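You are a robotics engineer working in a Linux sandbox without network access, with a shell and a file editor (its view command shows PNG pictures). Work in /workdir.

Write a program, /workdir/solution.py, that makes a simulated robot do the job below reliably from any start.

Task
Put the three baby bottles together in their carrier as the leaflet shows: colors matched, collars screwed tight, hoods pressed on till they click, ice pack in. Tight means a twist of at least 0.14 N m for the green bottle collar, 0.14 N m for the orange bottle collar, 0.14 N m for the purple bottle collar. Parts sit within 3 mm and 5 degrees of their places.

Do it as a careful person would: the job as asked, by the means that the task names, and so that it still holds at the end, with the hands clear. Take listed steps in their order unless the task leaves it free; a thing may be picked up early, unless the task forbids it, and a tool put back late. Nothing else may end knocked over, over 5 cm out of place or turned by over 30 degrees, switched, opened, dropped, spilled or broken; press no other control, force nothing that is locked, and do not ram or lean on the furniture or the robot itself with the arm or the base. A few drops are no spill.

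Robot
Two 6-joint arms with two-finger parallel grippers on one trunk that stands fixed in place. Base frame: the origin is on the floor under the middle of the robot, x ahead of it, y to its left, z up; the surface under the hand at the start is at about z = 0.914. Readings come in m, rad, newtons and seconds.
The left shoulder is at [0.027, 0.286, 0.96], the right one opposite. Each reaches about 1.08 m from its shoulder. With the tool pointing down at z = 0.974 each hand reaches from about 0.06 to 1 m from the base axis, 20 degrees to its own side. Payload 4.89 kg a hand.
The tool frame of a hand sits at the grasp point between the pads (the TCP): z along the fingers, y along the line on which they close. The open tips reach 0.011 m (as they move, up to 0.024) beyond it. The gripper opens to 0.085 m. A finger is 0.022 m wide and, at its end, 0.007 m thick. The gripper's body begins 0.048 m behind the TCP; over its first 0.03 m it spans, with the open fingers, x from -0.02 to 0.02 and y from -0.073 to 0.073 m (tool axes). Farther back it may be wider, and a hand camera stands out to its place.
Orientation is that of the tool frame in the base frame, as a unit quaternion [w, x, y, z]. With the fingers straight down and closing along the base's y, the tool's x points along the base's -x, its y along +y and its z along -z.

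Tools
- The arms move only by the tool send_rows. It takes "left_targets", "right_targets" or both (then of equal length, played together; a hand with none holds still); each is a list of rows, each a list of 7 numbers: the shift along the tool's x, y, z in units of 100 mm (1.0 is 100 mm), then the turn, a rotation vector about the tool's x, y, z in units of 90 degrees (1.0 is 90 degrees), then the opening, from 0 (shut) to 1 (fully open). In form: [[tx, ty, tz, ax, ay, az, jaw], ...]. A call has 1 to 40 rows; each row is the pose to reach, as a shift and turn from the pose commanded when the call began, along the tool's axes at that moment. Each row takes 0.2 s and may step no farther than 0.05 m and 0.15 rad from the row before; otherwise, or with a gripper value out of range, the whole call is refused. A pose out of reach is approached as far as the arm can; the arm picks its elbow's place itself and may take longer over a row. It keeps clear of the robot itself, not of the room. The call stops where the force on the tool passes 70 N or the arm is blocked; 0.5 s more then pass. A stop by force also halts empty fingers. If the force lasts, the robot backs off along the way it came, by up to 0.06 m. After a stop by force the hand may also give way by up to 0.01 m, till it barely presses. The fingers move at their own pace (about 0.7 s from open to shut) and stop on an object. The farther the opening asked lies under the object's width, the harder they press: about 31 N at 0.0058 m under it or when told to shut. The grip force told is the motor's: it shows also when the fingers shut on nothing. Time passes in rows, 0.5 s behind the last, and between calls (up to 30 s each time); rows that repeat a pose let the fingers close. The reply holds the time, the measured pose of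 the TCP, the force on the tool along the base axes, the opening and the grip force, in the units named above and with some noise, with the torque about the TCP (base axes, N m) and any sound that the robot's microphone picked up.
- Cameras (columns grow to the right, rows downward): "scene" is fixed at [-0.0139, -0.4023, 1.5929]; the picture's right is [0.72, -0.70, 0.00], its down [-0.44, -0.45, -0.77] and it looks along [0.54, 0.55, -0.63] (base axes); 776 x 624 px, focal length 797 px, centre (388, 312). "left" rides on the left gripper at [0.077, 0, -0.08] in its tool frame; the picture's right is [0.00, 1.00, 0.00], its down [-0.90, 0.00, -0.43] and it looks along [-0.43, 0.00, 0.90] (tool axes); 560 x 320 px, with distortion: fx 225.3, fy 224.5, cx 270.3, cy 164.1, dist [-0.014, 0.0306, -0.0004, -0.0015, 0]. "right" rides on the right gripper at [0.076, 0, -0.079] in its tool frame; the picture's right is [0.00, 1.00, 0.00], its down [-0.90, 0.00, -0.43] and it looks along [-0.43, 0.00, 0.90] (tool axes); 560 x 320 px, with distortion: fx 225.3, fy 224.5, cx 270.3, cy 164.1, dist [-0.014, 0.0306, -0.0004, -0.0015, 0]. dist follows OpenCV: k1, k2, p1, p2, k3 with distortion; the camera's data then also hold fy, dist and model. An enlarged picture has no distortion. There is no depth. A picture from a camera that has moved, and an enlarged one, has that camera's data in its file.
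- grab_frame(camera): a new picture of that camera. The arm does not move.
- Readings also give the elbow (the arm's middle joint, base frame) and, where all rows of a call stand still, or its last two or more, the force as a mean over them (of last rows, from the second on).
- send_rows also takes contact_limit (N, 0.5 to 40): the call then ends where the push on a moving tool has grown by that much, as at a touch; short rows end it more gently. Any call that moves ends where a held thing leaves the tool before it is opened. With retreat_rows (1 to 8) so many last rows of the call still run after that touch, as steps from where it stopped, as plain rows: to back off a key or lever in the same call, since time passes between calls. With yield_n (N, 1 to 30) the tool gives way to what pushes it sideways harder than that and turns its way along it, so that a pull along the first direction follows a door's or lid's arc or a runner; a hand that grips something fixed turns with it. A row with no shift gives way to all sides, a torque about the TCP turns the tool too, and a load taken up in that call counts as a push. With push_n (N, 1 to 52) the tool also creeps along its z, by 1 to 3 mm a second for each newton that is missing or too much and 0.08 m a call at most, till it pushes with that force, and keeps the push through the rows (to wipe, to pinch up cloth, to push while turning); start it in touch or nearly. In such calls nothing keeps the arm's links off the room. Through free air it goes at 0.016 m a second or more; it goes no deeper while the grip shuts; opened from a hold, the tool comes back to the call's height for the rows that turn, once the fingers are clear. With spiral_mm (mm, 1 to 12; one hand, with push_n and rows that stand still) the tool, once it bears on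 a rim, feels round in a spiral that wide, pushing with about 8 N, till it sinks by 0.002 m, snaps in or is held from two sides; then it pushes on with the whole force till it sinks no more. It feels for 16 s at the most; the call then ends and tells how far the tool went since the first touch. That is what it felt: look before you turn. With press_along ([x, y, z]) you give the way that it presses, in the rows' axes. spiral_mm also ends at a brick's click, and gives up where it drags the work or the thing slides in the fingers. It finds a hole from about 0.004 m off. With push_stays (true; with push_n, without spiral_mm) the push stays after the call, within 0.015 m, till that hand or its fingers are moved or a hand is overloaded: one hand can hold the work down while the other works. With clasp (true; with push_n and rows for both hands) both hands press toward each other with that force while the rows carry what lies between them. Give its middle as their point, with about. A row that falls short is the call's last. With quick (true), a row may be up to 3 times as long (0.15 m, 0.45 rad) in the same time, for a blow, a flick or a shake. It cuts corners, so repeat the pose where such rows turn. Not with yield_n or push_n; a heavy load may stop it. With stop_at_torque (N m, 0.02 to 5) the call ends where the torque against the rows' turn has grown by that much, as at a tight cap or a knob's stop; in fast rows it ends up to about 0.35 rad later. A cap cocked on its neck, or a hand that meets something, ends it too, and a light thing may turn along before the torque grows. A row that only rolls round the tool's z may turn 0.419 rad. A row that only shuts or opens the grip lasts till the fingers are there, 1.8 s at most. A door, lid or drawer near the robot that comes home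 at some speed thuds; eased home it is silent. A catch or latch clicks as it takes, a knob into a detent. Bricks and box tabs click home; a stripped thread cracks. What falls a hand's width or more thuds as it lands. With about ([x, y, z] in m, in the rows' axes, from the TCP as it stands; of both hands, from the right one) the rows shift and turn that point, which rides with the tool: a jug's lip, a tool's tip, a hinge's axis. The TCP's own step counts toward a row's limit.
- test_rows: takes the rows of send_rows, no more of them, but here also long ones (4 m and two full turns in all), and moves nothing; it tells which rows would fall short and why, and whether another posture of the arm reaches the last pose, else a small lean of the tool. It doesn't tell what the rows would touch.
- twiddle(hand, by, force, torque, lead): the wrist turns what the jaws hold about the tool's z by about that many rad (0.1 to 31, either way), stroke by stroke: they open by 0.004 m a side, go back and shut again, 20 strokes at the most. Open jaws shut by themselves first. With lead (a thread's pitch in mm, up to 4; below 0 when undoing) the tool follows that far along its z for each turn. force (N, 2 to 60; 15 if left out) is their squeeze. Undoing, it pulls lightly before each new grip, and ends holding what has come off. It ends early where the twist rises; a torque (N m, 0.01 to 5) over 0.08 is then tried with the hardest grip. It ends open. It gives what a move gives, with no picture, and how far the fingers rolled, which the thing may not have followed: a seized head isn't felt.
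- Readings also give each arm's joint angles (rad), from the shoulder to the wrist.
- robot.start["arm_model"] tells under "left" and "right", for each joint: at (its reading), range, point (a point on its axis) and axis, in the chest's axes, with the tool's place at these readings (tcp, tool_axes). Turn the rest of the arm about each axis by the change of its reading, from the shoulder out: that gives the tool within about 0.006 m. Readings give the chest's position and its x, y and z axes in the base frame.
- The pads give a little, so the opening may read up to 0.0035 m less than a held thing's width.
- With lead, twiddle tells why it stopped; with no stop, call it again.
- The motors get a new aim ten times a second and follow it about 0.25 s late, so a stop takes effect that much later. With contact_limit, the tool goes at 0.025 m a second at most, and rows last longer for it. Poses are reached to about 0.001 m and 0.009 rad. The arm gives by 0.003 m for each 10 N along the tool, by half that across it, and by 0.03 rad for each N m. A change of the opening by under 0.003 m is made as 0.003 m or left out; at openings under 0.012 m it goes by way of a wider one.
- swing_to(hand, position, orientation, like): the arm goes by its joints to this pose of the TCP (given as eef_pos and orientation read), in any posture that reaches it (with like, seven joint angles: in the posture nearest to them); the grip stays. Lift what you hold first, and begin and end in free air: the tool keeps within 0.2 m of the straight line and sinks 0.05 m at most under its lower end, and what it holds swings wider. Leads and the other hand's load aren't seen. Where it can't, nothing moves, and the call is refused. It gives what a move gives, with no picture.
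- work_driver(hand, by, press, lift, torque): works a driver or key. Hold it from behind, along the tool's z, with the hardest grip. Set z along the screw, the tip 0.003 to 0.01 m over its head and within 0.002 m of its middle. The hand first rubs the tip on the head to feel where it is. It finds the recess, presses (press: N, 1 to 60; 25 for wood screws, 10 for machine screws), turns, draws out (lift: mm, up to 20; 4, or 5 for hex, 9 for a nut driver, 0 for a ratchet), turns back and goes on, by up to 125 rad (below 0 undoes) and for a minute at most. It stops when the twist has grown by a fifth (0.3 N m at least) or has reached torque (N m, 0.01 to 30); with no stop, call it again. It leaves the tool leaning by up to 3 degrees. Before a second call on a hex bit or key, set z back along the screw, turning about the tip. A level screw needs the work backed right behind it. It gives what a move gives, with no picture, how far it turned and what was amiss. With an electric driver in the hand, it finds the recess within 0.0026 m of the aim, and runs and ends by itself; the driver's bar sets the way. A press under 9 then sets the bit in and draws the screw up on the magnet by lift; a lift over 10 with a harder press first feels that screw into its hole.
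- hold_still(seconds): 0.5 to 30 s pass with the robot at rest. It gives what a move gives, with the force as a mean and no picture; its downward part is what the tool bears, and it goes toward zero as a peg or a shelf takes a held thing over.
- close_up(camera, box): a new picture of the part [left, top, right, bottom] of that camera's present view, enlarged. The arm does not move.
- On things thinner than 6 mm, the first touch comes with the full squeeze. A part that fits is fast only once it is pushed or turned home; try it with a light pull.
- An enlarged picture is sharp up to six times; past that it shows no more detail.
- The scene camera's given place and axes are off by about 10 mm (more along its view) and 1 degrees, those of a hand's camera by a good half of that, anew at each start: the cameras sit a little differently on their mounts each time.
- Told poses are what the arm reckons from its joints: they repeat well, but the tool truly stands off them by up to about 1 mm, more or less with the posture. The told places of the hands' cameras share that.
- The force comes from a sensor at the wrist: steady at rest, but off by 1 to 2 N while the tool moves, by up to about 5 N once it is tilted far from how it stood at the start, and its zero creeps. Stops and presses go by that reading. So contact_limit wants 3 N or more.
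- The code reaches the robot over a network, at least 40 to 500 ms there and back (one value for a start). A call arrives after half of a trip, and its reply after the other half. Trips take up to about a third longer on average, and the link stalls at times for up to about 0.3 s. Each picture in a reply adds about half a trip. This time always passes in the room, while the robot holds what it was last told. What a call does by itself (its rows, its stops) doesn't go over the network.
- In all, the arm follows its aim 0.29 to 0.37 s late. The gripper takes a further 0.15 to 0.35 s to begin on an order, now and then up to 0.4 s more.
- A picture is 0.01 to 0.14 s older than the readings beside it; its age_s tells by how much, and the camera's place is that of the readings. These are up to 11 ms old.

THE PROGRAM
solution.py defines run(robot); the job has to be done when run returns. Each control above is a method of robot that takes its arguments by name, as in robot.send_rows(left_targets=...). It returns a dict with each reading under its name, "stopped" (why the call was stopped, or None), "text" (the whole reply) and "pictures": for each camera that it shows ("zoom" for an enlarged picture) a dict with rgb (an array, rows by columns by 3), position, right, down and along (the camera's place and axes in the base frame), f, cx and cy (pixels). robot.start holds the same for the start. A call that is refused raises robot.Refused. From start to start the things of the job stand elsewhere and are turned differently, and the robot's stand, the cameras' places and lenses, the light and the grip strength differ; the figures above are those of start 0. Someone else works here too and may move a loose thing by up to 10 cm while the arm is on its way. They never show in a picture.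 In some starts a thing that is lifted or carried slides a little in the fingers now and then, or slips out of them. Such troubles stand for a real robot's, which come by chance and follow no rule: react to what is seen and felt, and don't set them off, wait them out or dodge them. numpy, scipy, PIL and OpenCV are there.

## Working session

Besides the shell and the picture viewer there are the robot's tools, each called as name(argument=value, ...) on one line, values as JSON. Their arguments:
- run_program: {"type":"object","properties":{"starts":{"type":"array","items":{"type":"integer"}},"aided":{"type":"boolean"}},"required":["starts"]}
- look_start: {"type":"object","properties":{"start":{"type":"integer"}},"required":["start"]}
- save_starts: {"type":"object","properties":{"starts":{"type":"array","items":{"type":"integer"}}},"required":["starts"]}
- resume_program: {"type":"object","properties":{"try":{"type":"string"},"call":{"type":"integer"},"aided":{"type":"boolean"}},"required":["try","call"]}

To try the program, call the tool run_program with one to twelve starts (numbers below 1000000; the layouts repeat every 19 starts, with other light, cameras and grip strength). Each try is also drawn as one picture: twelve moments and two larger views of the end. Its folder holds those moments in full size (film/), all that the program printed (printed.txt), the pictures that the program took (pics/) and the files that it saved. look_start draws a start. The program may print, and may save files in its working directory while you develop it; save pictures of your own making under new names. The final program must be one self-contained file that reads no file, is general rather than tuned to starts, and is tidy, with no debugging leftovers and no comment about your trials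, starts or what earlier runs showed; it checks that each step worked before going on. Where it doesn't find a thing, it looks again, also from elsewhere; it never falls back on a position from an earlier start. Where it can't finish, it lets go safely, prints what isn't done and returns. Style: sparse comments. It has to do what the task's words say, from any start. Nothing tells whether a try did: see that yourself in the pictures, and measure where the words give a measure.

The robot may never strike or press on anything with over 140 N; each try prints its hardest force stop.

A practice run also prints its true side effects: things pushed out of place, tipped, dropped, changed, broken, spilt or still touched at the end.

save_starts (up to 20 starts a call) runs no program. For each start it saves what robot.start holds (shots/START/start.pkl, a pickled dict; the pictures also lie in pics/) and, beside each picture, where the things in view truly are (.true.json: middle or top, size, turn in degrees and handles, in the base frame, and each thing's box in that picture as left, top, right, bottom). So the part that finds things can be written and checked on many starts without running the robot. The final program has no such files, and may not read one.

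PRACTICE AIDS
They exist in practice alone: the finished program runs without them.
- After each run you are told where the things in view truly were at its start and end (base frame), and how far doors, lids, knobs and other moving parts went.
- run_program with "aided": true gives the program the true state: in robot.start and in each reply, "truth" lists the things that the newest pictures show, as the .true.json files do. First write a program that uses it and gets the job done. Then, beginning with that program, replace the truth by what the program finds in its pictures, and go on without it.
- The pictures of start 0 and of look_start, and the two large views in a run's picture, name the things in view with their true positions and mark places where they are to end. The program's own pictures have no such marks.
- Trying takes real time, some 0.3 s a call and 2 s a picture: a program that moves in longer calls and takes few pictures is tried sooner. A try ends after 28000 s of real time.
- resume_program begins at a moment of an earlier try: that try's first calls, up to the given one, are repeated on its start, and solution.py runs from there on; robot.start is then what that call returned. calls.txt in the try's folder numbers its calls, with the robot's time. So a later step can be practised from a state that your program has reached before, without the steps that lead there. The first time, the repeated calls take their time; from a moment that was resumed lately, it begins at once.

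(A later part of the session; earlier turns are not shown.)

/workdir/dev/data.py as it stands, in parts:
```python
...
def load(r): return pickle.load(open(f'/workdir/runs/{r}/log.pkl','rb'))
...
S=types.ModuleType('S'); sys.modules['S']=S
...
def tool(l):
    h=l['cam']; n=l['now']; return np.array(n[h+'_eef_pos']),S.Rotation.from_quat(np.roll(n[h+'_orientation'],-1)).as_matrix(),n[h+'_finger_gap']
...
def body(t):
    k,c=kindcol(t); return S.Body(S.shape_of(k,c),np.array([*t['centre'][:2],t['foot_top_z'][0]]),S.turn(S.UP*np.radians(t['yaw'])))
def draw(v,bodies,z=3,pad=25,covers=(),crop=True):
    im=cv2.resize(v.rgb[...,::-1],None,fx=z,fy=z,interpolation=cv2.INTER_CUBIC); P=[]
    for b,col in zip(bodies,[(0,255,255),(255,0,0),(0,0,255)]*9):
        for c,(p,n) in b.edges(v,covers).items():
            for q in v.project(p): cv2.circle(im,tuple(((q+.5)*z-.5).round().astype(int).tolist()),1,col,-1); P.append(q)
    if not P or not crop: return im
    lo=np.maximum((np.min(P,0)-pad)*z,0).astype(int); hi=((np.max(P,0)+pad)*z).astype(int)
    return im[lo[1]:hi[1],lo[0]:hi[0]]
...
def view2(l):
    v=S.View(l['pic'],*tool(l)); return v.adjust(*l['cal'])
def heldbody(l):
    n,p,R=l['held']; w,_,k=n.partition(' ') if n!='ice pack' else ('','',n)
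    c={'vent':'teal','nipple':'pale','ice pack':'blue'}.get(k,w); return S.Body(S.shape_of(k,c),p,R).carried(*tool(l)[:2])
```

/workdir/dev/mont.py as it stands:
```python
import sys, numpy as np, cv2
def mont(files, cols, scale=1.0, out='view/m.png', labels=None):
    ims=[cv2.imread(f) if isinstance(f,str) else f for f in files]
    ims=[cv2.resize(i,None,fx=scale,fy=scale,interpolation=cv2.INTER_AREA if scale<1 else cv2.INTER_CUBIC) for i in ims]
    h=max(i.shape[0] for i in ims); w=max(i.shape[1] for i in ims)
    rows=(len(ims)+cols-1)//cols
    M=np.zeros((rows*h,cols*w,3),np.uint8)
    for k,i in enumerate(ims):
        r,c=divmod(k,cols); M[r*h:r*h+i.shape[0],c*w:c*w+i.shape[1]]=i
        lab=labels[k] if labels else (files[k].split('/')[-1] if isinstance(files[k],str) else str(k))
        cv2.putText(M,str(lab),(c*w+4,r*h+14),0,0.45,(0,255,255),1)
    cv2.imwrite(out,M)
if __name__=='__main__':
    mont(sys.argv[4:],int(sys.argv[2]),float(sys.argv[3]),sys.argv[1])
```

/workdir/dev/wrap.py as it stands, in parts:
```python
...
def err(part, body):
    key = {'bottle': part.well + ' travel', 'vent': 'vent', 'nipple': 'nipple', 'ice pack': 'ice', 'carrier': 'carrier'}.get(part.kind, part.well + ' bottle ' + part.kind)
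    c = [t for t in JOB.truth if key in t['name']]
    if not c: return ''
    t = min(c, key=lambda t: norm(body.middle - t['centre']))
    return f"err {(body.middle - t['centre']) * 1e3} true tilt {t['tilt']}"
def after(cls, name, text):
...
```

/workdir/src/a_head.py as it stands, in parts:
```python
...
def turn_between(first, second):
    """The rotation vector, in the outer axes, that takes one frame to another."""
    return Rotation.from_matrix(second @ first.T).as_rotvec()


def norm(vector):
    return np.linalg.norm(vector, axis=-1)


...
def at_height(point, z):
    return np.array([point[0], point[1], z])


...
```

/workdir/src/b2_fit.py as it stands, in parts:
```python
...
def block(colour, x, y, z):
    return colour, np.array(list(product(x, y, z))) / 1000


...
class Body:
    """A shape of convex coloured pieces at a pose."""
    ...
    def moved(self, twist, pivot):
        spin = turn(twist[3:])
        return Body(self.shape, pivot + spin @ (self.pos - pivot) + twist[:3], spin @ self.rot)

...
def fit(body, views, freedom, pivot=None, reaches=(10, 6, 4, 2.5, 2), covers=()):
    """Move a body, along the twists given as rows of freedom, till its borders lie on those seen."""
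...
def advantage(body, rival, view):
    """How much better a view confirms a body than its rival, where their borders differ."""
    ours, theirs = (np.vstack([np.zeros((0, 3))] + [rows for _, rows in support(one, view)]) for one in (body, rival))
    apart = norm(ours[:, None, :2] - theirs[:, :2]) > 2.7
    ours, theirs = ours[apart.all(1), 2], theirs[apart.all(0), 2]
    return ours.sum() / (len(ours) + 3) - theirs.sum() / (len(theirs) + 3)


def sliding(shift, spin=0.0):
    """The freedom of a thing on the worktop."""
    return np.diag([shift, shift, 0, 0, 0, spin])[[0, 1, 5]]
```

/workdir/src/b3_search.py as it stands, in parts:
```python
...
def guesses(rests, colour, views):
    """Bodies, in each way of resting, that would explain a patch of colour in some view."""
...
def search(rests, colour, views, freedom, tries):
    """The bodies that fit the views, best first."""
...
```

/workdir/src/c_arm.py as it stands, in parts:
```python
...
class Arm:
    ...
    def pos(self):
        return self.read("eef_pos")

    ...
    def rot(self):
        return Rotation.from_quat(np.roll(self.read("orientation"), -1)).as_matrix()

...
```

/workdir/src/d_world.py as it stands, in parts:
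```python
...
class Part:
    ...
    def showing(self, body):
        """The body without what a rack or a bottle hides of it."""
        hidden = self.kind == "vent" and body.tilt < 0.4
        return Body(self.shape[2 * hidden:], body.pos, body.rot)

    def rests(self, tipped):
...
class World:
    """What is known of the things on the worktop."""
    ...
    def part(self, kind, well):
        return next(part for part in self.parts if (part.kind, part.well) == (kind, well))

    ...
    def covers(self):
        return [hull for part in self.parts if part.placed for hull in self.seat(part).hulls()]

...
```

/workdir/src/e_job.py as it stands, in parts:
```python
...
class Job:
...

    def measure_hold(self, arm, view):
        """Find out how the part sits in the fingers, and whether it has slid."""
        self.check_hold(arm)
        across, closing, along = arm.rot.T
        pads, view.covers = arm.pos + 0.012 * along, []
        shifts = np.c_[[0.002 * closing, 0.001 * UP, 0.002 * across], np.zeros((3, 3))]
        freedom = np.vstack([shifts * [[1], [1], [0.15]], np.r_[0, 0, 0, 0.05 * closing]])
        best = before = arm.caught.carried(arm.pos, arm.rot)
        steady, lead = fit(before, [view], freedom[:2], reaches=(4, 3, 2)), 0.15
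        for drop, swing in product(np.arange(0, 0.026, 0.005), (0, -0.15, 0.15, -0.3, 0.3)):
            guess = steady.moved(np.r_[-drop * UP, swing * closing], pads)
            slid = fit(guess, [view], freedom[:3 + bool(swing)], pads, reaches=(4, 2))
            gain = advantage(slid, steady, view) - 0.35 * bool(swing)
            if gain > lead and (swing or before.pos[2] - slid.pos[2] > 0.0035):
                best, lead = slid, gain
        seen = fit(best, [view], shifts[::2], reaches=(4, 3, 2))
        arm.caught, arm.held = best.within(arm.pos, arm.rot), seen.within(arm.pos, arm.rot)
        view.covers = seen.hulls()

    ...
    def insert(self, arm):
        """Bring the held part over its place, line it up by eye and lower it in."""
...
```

```bash
cd /workdir; t(){ sed 's/  */ /g; s/measure_hold/mh/; s/true tilt/tt/' | cut -c1-${1:-140}; }; grep -m1 "would meet" runs/019_start59/trace.txt | t 300; grep -n "green nipple\|green collar" runs/019_start59/trace.txt | t 110 | head -12; cd dev; cat > /tmp/t.py <<'EOF'
import sys; sys.path.insert(0,'/workdir/dev')
from data import *
L=load('019_start56'); ims=[]
for l in L[-3:]:
    v=view2(l); ims.append(draw(v,[heldbody(l)] if l['held'] else [],z=1,crop=False))
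f=sorted(glob.glob('/workdir/runs/019_start56/film/*')); print(f[-3:]); ims.append(cv2.imread(f[-1])); print(ims[-1].shape); ims[-1]=cv2.resize(ims[-1],None,fx=400/len(ims[-1]),fy=400/len(ims[-1]))
mont(ims,2,out='/tmp/a.png')
L=load('019_start59'); last=None
for l in L:
    z=[(t['centre'],t['tilt']) for t in l['truth'] if 'vent tube' in t['name'] and abs(t['centre'][1]-.245)<.02]
    if z and (last is None or abs(z[0][0][2]-last)>.002): last=z[0][0][2]; print(l['n'],l['tag'],z)
EOF
python /tmp/t.py
```

```text
 439.0 #300 ! send_rows rows<go<move None ['right hand out of reach, approached as far as the arm can: row 6 (row 6: the arm would meet the other arm; short by 0.02 m and 0.087 rad)']
105: 472.2 #327 follow green nipple shift 0.5 0.86 err [-0.2 0.8 0.3] tt 0
106: 478.9 #332 follow green nipple shift 0.5 0.80 err [0.3 0.6 0.3] tt 0
107: 480.8 #333 take green nipple right gap 0.0243 17.8 yaw -0.26 lean 0
112: 498.6 #348 confirm green nipple err [-1.6 0.4 0.3] tt 0
121: 536.1 #377 follow green collar shift 0.3 0.84 err [-0.3 -0.2 0.2] tt 0
122: 542.9 #382 follow green collar shift 0.2 0.86 err [-0.3 -0.5 0.2] tt 0
123: 544.9 #383 take green collar right gap 0.0448 19.1 yaw 0.00 lean 0
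125: 550.9 #387 DROPPING green collar [ 550.9 27.4 1125.4]
127: 576.5 #405 identify green collar True [547.2 37.1 924.3] tilt 180 score 0.62 err [ -0.8 1.1 -10.7] tt 128
128: 586.9 #410 follow green collar shift 0.0 0.62 err [ -0.8 1.1 -10.7] tt 128
129: 593.5 #414 follow green collar shift 0.0 0.62 err [ -0.8 1.1 -10.7] tt 128
130: 595.2 #415 take green collar right gap 0.0467 26.2 yaw 1.84 lean 35
['/workdir/runs/019_start56/film/09_1003s.png', '/workdir/runs/019_start56/film/10_1174s.png', '/workdir/runs/019_start56/film/11_1423s.png']
(400, 640, 3)
228 insert<insert<install [([0.472, 0.245, 1.109], 0)]
230 insert<insert<install [([0.472, 0.246, 1.09], 0)]
237 confirm<install [([0.472, 0.244, 0.994], 0)]
797 confirm<install [([0.467, 0.24, 0.998], 5)]
828 look_round<seek<take [([0.47, 0.243, 1.001], 0)]
851 install<<module> [([0.469, 0.243, 1.069], 0)]
855 insert<insert<install [([0.47, 0.241, 1.048], 2)]
864 insert<insert<install [([0.469, 0.243, 1.073], 1)]
866 insert<insert<install [([0.468, 0.242, 1.052], 1)]
877 insert<insert<install [([0.468, 0.243, 1.075], 1)]
879 insert<insert<install [([0.467, 0.242, 1.055], 1)]
888 insert<insert<install [([0.468, 0.242, 1.08], 1)]
890 insert<insert<install [([0.464, 0.241, 1.06], 1)]
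898 confirm<install [([0.467, 0.242, 1.004], 0)]
```

View /tmp/a.png

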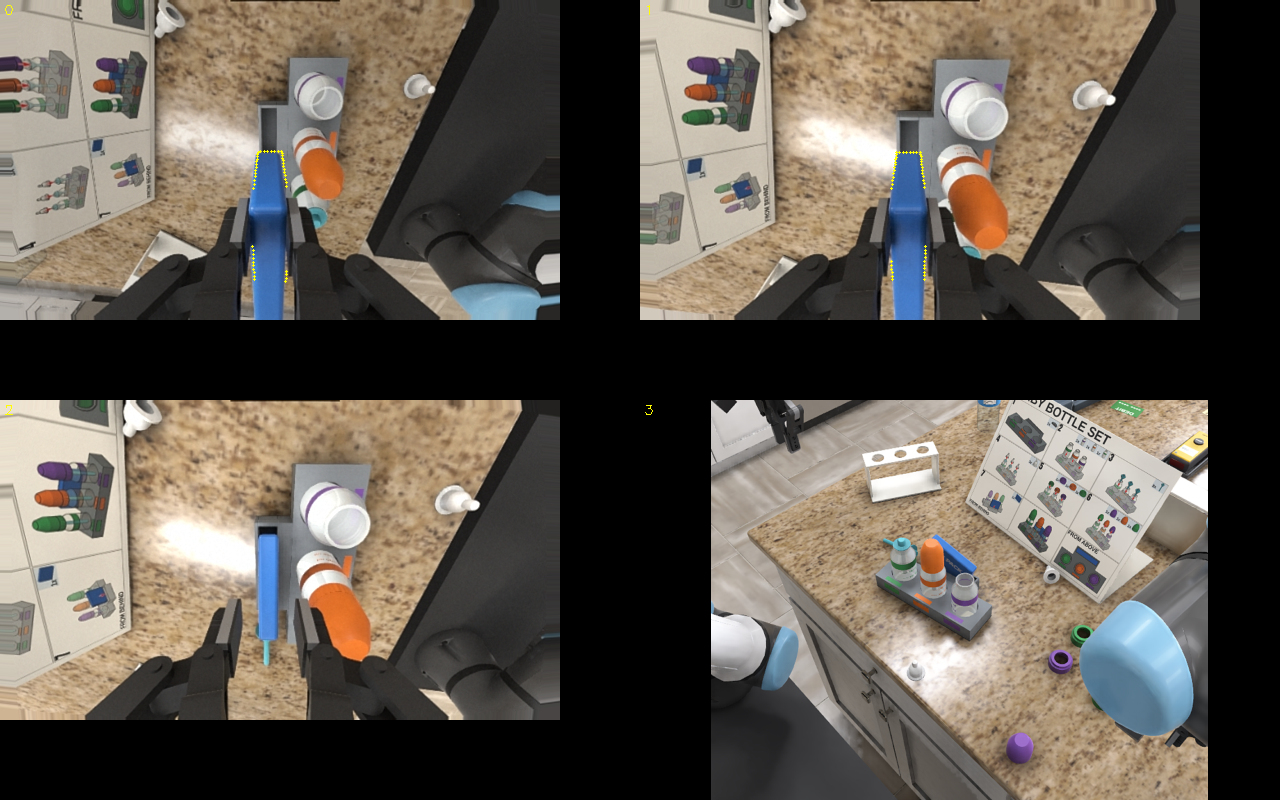

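```bash
cd /workdir/dev; for d in ../runs/01[6-9]*; do awk '/take ice/{f=1} f&&/lower short/{printf "%s ",$5} f&&/measure_hold/{e=$0} /confirm ice/{sub(/.*err/,"",e); print e}' $d/trace.txt; done | sed 's/  */ /g; s/true tilt//' | paste -sd'|' ; cat > t_cf.py <<'EOF'
from data import *
import collections
E=collections.defaultdict(list)
for d in sorted(glob.glob('/workdir/runs/01[6-9]*')):
    r=d.split('/')[-1]; L=load(r); W=S.World()
    for i,l in enumerate(L):
        if l['tag'].startswith('confirm') and L[i-1].get('held'):
            name=L[i-1]['held'][0]; P=[p for p in W.parts if str(p)==name][0]; v=view2(l)
            ca=[x for x in l['truth'] if 'carrier' in x['name']][0]; W.carrier.body=body(dict(ca)); W.carrier.body.shape=W.carrier.shape
            W.carrier.body=S.fit(W.carrier.body,[v],S.sliding(.01,.1),covers=W.covers())
            seat=W.seat(P)
            if P.kind not in('bottle','ice pack'): seat.pos=S.at_height(S.fit(W.seat(W.part('bottle',P.well)),[v],S.sliding(.001),reaches=(4,3,2)).pos,seat.pos[2])
            f=S.fit(P.showing(seat),[v],S.sliding(.003),reaches=(5,3,2)); P.placed=True
            E[P.kind].append((round(f.score,2),round(S.norm(f.pos-seat.pos)*1e3,1),r[-2:]))
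for k,e in E.items(): print(k,len(e),'score',[(float(a),c) for a,b,c in sorted(e)[:6]],np.median([x[0] for x in e]),'\n    off',[(float(b),c) for a,b,c in sorted(e,key=lambda x:-x[1])[:6]])
EOF
python t_cf.py
```

```text
1.0 [ 1.7 -1.6 -0.3]  1|0.9 [ 0.5 -0.1 -0.4]  0|-0.3 [-0.6 -2.5 -2.5]  0|22.9 -6.5 [-0.4 -3.7 -5.8]  0|-4.8 [-2.2 -1.4 -5.6]  0|1.7 [ 0.3 -1.9 0.2]  1|-3.6 [-0.7 1.6 -4.8]  0|0.9 [ 0.8 -1.2 -0.5]  1|-10.1 2.8 [-0.7 -2.6 0.1]  4|-0.2 [-1. 1.1 -1.7]  1|-4.6 [-1.5 1.8 -5.5]  1|-3.9 [ 1.5 2.5 -5.1]  0|0.3 -0.7 -3.2 [-0.2 2.8 -4.2]  0|1.3 [-0.8 -1.9 0.9]  0|111.8 -2.0 [ 0. 3.3 -3. ]  1|-2.9 [ 2.4 -3.1 -4. ]  1|-3.1 [-0.4 -3. -4.4]  0|0.5 [-1. 0.9 0. ]  0|0.8 [-0.2 -0.7 0.2]  0
bottle 69 score [(0.13, '41'), (0.22, '47'), (0.23, '42'), (0.23, '38'), (0.23, '57'), (0.24, '48')] 0.39 
    off [(2.6, '42'), (2.2, '48'), (1.8, '43'), (1.6, '39'), (1.6, '45'), (1.5, '41')]
vent 64 score [(0.0, '57'), (0.79, '45'), (0.79, '45'), (0.79, '42'), (0.8, '42'), (0.8, '41')] 0.83 
    off [(1.4, '48'), (1.4, '54'), (1.3, '31'), (1.3, '53'), (1.2, '53'), (1.2, '56')]
nipple 60 score [(0.04, '46'), (0.1, '52'), (0.1, '43'), (0.11, '53'), (0.11, '50'), (0.11, '45')] 0.315 
    off [(1.4, '42'), (1.4, '45'), (1.4, '51'), (1.2, '55'), (1.2, '56'), (1.2, '59')]
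collar 61 score [(0.31, '55'), (0.33, '55'), (0.37, '59'), (0.69, '60'), (0.69, '45'), (0.7, '38')] 0.75 
    off [(5.0, '55'), (4.9, '55'), (1.1, '41'), (1.1, '42'), (1.1, '48'), (1.0, '31')]
hood 53 score [(0.33, '42'), (0.42, '45'), (0.56, '51'), (0.58, '31'), (0.58, '44'), (0.58, '51')] 0.63 
    off [(5.0, '45'), (4.3, '42'), (1.2, '45'), (1.1, '31'), (1.0, '56'), (1.0, '58')]
ice pack 19 score [(0.56, '56'), (0.58, '47'), (0.62, '54'), (0.62, '46'), (0.65, '58'), (0.65, '41')] 0.69 
    off [(3.0, '31'), (2.1, '43'), (2.0, '41'), (1.9, '60'), (1.3, '38'), (1.3, '44')]
```

```bash
cd /workdir/dev; cat > t_ice3.py <<'EOF'
from data import *
import itertools
for d in sorted(glob.glob('/workdir/runs/01[6-9]*')):
    r=d.split('/')[-1]; L=load(r); W=S.World(); P=W.parts[-1]; out=[]
    ii=[i for i,l in enumerate(L) if l.get('held') and l['held'][0]=='ice pack']
    if not ii or not L[-1]['tag'].startswith('confirm'): continue
    i0=max(i for i in ii if L[i]['tag'].startswith('install')); base=L[i0]['held']
    for l in L[i0:-1]:
        if not l.get('held'): continue
        v=view2(l); p,R,g=tool(l); b=heldbody(dict(l,held=base)); across,closing,along=R.T; pads=p+.012*along
        sh=np.c_[[.002*closing,.001*S.UP,.002*across],np.zeros((3,3))]; fr=np.vstack([sh*[[1],[1],[.15]],np.r_[0,0,0,.05*closing]])
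        st=S.fit(b,[v],fr[:2],reaches=(4,3,2)); best=[-1,-1]
        for dz,sw in itertools.product(np.arange(0,.026,.005),(0,-.15,.15,-.3,.3)):
            f=S.fit(st.moved(np.r_[-dz*S.UP,sw*closing],pads),[v],fr[:3+bool(sw)],pads,reaches=(4,2)); a=S.advantage(f,st,v)-.35*bool(sw)
            if sw: best[1]=max(best[1],a)
            elif b.pos[2]-f.pos[2]>.008: best[0]=max(best[0],a)
        t=[t for t in l['truth'] if 'ice' in t['name']][0]; xy=S.fit(b,[v],sh[::2],reaches=(4,3,2))
        out.append('%.2f %.2f'%tuple(best))
    e='x err %.1f -> %.1f'%((b.middle-t['centre'])@across*1e3,(xy.middle-t['centre'])@across*1e3)
    l=L[-1]; v=view2(l); ca=[x for x in l['truth'] if 'carrier' in x['name']][0]; W.carrier.body=body(dict(ca)); seat=W.seat(P)
    f=S.fit(seat,[v],S.sliding(.003),reaches=(5,3,2))
    adv=[S.advantage(S.fit(seat.moved(np.r_[z*S.UP,a*seat.rot[:,1]],seat.middle),[v],np.diag([.003]*3+[.05,.05,0]),seat.middle,reaches=(5,3,2)),f,v) for z,a in((.015,.3),(.015,-.3),(.031,0))]
    print(r[-2:],out[-3:],e,'confirm',np.array(adv),round(f.score,2))
EOF
python t_ice3.py; grep -A12 "DROPPING green vent" ../runs/019_start55/trace.txt | sed 's/  */ /g; s/measure_hold/mh/; s/true tilt/tt/' | cut -c1-130; grep -A7 "DROPPING purple vent" ../runs/019_start56/trace.txt | sed 's/  */ /g; s/measure_hold/mh/; s/true tilt/tt/' | cut -c1-130
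```

```text
21 ['-0.52 -0.15', '-0.52 -0.15', '-0.56 -0.09'] x err -1.5 -> -1.9 confirm [-0.1  -0.14 -0.32] 0.73
31 ['-0.57 -0.25', '0.06 0.11', '0.06 0.00'] x err -1.8 -> -0.1 confirm [-0.09 -0.15 -0.24] 0.73
38 ['-0.52 -0.03', '-0.20 -0.00', '-0.23 0.20'] x err 0.1 -> -1.9 confirm [-0.01 -0.03 -0.3 ] 0.72
39 ['-0.48 -0.12', '-0.13 0.10', '-0.01 0.07'] x err -0.4 -> -2.3 confirm [-0.17  0.   -0.21] 0.73
41 ['-0.47 -0.07', '-0.45 -0.07', '-0.44 -0.35'] x err -0.8 -> -1.7 confirm [-0.12 -0.17 -0.25] 0.67
42 ['-0.59 -0.21', '-0.61 -0.09', '-0.55 -0.11'] x err -1.8 -> -2.2 confirm [-0.23 -0.1  -0.11] 0.69
43 ['-0.51 -0.15', '0.12 0.16', '0.34 0.13'] x err -2.1 -> 0.4 confirm [-0.27 -0.09 -0.  ] 0.7
44 ['-0.80 -0.09', '-0.66 -0.35', '-0.66 -0.11'] x err -0.7 -> -1.6 confirm [-0.05  0.04 -0.2 ] 0.75
45 ['-0.60 -0.03', '-0.06 -0.16', '-0.01 -0.06'] x err -2.7 -> -0.8 confirm [-0.01 -0.01 -0.2 ] 0.76
46 ['-0.65 -0.31', '-0.39 -0.09', '-0.38 -0.40'] x err -1.3 -> -0.8 confirm [-0.17 -0.03 -0.18] 0.63
47 ['-0.42 0.02', '-0.31 0.09', '-0.48 -0.01'] x err -0.3 -> 0.2 confirm [-0.1  -0.07 -0.08] 0.6
48 ['-0.60 -0.07', '-0.60 -0.02', '-0.64 -0.03'] x err -1.6 -> -2.5 confirm [-0.09  0.08 -0.22] 0.68
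54 ['-0.48 -0.05', '0.25 0.19', '0.16 0.07'] x err -3.4 -> -1.2 confirm [-0.09  0.03 -0.22] 0.57
55 ['-0.57 0.01', '-0.27 -0.26', '-0.34 -0.10'] x err -0.6 -> -1.7 confirm [-0.09 -0.08 -0.39] 0.78
56 ['-0.53 -0.17', '-0.45 -0.04', '-0.36 -0.07'] x err -1.1 -> -2.1 confirm [0.65 0.08 0.67] 0.55
57 ['-0.64 -0.03', '-0.49 -0.20', '-0.26 -0.17'] x err -1.4 -> -2.5 confirm [-0.01 -0.1  -0.19] 0.67
58 ['-0.52 -0.22', '-0.27 0.20', '-0.24 0.23'] x err -0.9 -> -1.4 confirm [-0.01 -0.02 -0.09] 0.63
59 ['-0.61 0.09', '-0.51 -0.35', '-0.49 -0.35'] x err -1.9 -> -1.1 confirm [-0.37 -0.18 -0.6 ] 0.65
60 ['-0.47 -0.19', '0.06 0.02', '-0.18 -0.15'] x err -1.9 -> -0.7 confirm [-0.1  -0.13 -0.26] 0.66
 354.2 #234 DROPPING green vent [ 499.5 378.5 1173.6]
 356.4 #235 ! send_rows rows<grip<insert None ['heard: thud, thud']
 380.3 #252 identify green vent True [572.5 371. 925.6] tilt 81 score 0.85 err [ 0.5 -1. -0.4] tt 81
 386.9 #255 follow green vent shift 2.8 0.73 err [-1.7 -2.6 -0.4] tt 81
 393.8 #260 follow green vent shift 0.7 0.64 err [-2.1 -2.5 -0.4] tt 81
 424.4 #280 identify green vent True [573.1 369.7 925.6] tilt 81 score 0.81 err [ 0.1 -1.3 -0.4] tt 81
 431.3 #283 follow green vent shift 1.6 0.74 err [-1.2 -1.9 -0.4] tt 81
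 438.5 #288 follow green vent shift 0.3 0.68 err [-1.3 -2.1 -0.4] tt 81
 441.4 #289 take green vent left gap 0.0153 18.5 yaw -1.96 lean 14
 444.8 #292 mh [-51.7 0.1 6.4] pitch 95.0 0.07 err [-1.7 1.4 -0.6] tt 82
 451.9 #297 mh [-51.6 0.1 6.4] pitch 95.0 0.07 err [-2.2 1.6 0.1] tt 82
 456.1 #299 lower short -0.3 yaw -2.17 F [ 0.2 -0.3 0.2]
 459.9 #301 set_down [ 590.2 413.2 1014.3] lean 14
 427.0 #269 DROPPING purple vent [ 589.1 287.5 1188.1]
 429.2 #270 ! send_rows rows<grip<insert None ['heard: thud']
 454.1 #287 identify purple vent False False False
 475.9 #302 identify purple vent False False False
 498.9 #315 identify purple vent False False False
 521.2 #330 identify purple vent True [471.9 203.8 977.6] tilt 0 score 0.47 err [ 0.9 14.8 -16.4] tt 0
 530.1 #335 follow purple vent shift 14.9 0.37 err [ 7.5 1.4 -16.4] tt 0
 533.9 #339 follow purple vent shift 2.4 0.38 err [ 5.2 0.9 -16.4] tt 0
```

```bash
cd /workdir; t(){ sed 's/  */ /g; s/measure_hold/mh/; s/true tilt/tt/' | cut -c1-${1:-130}; }; grep -A18 "DROPPING green vent" runs/019_start57/trace.txt | t; echo; grep -A7 "DROPPING orange bottle" runs/019_start60/trace.txt | t; echo; grep -A12 "DROPPING purple vent" runs/019_start60/trace.txt | t | tail -8; cd dev; cat > /tmp/t.py <<'EOF'
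import sys; sys.path.insert(0,'/workdir/dev')
from data import *
E={54:[],55:[],56:[]}
for d in sorted(glob.glob('/workdir/runs/01[6-9]*')):
    L=load(d.split('/')[-1]); ii=[i for i,l in enumerate(L) if l.get('held') and l['held'][0]=='ice pack' and l['tag'].startswith('install')]
    if not ii: continue
    l=L[ii[-1]-1]; v=view2(l); p,R,g=tool(l); t=[t for t in l['truth'] if 'ice' in t['name']][0]; b=body(t)
    if t['tilt']>3: continue
    for h in E:
        f=S.fit(S.Body([S.block('blue',(-h,h),(-9.6,9.6),(0,75))],b.pos,b.rot),[v],S.sliding(.002,.03),b.middle,reaches=(4,3,2)); E[h].append([*((f.middle-b.middle)@R*1e3)[:2],f.score])
for h,e in E.items(): print(h,np.mean(e,0),np.std(e,0))
EOF
python /tmp/t.py
```

```text
 393.8 #215 DROPPING green vent [ 548.9 447.1 1173.5]
 396.1 #216 ! send_rows rows<grip<insert None ['heard: thud']
 424.6 #233 identify green vent False False False
 449.4 #248 identify green vent True [294.5 336.6 925.6] tilt 81 score 0.76 err [ 1.5 -3.4 -0.4] tt 81
 459.4 #253 follow green vent shift 0.0 0.76 err [ 1.5 -3.4 -0.4] tt 81
 467.2 #257 follow green vent shift 0.0 0.76 err [ 1.5 -3.4 -0.4] tt 81
 470.3 #258 take green vent left gap 0.0152 12.8 yaw -1.61 lean 41
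 474.1 #261 mh [-39.4 0.1 53.7] pitch 40.0 0.76 err [ 1.3 -1.6 1.8] tt 81
 483.2 #266 mh [-36.1 -2.2 53.7] pitch 40.0 0.72 err [ 7.7 1.5 -0.3] tt 11
 486.9 #269 mh [-36.2 -2.3 53.7] pitch 40.0 0.72 err [ 7.9 1.7 -0.4] tt 11
 493.6 #273 lower short 82.6 yaw -0.00 F [-0.4 0. -2.5]
 498.6 #274 lower short 14.4 yaw 0.00 F [-1.7 0. 0.1]
 502.0 #277 mh [-33.6 -1.2 78.6] pitch 21.5 0.48 err [ 14. 4. -31.7] tt 48
 506.3 #280 mh [-34.6 -1.4 78.6] pitch 21.5 0.54 err [ 22.5 8.9 -25.6] tt 30
 517.3 #284 lower short 0.6 yaw -0.00 F [-0.5 -1.3 -0.3]
 519.1 #285 ! send_rows rows<grip<release None ['heard: thud']
 520.7 #286 ! send_rows rows<go<move None ['heard: thud']
 522.5 #288 TROUBLE in confirm the green vent did not stay in its place
 547.4 #303 identify green vent False False False

 106.5 #69 DROPPING orange bottle [ 594.4 294.9 1136.5]
 108.1 #70 ! send_rows rows<grip<insert None ['heard: thud']
 132.4 #87 identify orange bottle True [606. 195. 940.1] tilt 90 score 0.63 err [0. 1. 1.1] tt 90
 142.8 #92 follow orange bottle shift 0.0 0.63 err [0. 1. 1.1] tt 90
 148.7 #96 follow orange bottle shift 0.0 0.63 err [0. 1. 1.1] tt 90
 172.2 #111 identify orange bottle True [606. 195.2 940.1] tilt 90 score 0.72 err [0. 1.2 1.1] tt 90
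 182.7 #116 follow orange bottle shift 0.0 0.72 err [0. 1.2 1.1] tt 90
 186.1 #118 follow orange bottle shift 0.0 0.72 err [0. 1.2 1.1] tt 90

 640.7 #401 take purple vent left gap 0.0152 25.7 yaw -1.20 lean 1
 644.0 #404 mh [-51.2 1.7 28.3] pitch 80.0 0.62 err [ 0.9 -1.6 -0.5] tt 82
 651.1 #409 mh [-51.3 1.8 28.3] pitch 80.0 0.63 err [ 1.1 -1.1 -1. ] tt 82
 655.4 #411 lower short -0.5 yaw -0.83 F [0. 0.7 0.8]
 659.1 #413 set_down [ 610.7 392.6 1022.7] lean 1
 681.7 #428 identify purple vent True [630.8 345.8 925.6] tilt 81 score 0.83 err [ 1.8 -0.2 -0.4] tt 81
 687.8 #431 follow purple vent shift 0.9 0.76 err [ 1.2 -0.8 -0.4] tt 81
 694.9 #436 follow purple vent shift 0.7 0.70 err [ 1.6 -1.3 -0.4] tt 81
54 [-1.11 -0.15  0.86] [0.81 0.81 0.03]
55 [-2.06 -0.15  0.86] [0.82 0.81 0.02]
56 [-3.02 -0.16  0.86] [0.84 0.81 0.03]
```

```bash
cd /workdir/dev; cat > /tmp/t.py <<'EOF'
import sys; sys.path.insert(0,'/workdir/dev')
from data import *
L=load('019_start57'); ims=[]
for n in (261,266,269):
    l=[l for l in L if l['n']==n][0]; v=view2(l); b=heldbody(l); p,R,g=tool(l); pads=p+.012*R[:,2]; print(R[:,2],R[:,0],[(t['centre'],t['tilt']) for t in l['truth'] if 'vent t' in t['name'] and S.norm(t['centre']-b.middle)<.03],b.middle)
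    across,closing,along=R.T
    sh=np.c_[[.002*closing,.001*S.UP,.002*across],np.zeros((3,3))]; fr=np.vstack([sh*[[1],[1],[.15]],np.r_[0,0,0,.05*closing]])
    st=S.fit(b,[v],fr[:2],reaches=(4,3,2)); o=[]
    for sw in (0,-.15,.15,-.3,.3):
        f=S.fit(st.moved(np.r_[0,0,0,sw*closing],pads),[v],fr,pads,reaches=(4,2)); o.append(f); print('  ',sw,round(f.score,2),round(S.advantage(f,st,v),2),round(S.turn_between(b.rot,f.rot)@closing,2))
    ims.append(draw(v,[b],z=2,crop=False)[100:560,330:770])
L=load('019_start56'); W=S.World(); P=W.part('vent','purple'); vs=[view2(l) for l in L if 270<l['n']<=287]
for v in vs[:3]: ims.append(v.rgb[:,60:500,::-1].copy())
t0=time.time(); G=sorted(S.guesses(P.rests(True),'teal',vs),key=lambda b:-b.score); print([(round(g.score,2),(g.middle*1e3).round()) for g in G[:6]])
print([(round(g.score,2),(g.middle*1e3).round()) for g in S.search(P.rests(True),'teal',vs,P.freedom,40)[:5]])
mont(ims,3,out='/tmp/a.png')
EOF
python /tmp/t.py
```

```text
[-0.02 -0.66 -0.75] [ 0.03  0.75 -0.66] [([0.293, 0.336, 1.109], 81)] [0.29 0.34 1.11]
   0 0.62 0.0 -0.01
   -0.15 0.66 -0.22 -0.11
   0.15 0.49 0.0 0.08
   -0.3 0.04 -0.58 -0.3
   0.3 0.0 -0.63 0.3
[-0.58 -0.28 -0.76] [-0.69 -0.33  0.65] [([0.469, 0.247, 1.061], 11)] [0.48 0.25 1.06]
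   0 0.54 0.54 0.1
   -0.15 0.0 -0.12 -0.15
   0.15 0.67 0.72 0.12
   -0.3 0.0 -0.12 -0.3
   0.3 0.18 0.07 0.22
[-0.58 -0.28 -0.76] [-0.69 -0.33  0.65] [([0.47, 0.248, 1.09], 11)] [0.48 0.25 1.09]
   0 0.74 -0.23 -0.0
   -0.15 0.73 0.0 -0.02
   0.15 0.63 0.0 0.02
   -0.3 0.04 -0.77 -0.3
   0.3 0.03 -0.78 0.3
[(0.75, array([448., 260., 978.])), (0.73, array([455., 257., 978.])), (0.73, array([448., 268., 978.])), (0.72, array([461., 177., 978.])), (0.71, array([468., 174., 978.])), (0.66, array([456., 274., 978.]))]
[(np.float32(0.24), array([470., 191., 978.])), (np.float32(0.24), array([462., 177., 978.])), (np.float32(0.17), array([528., 199., 926.])), (np.float32(0.17), array([454., 274., 978.])), (np.float32(0.15), array([448., 264., 978.]))]
```

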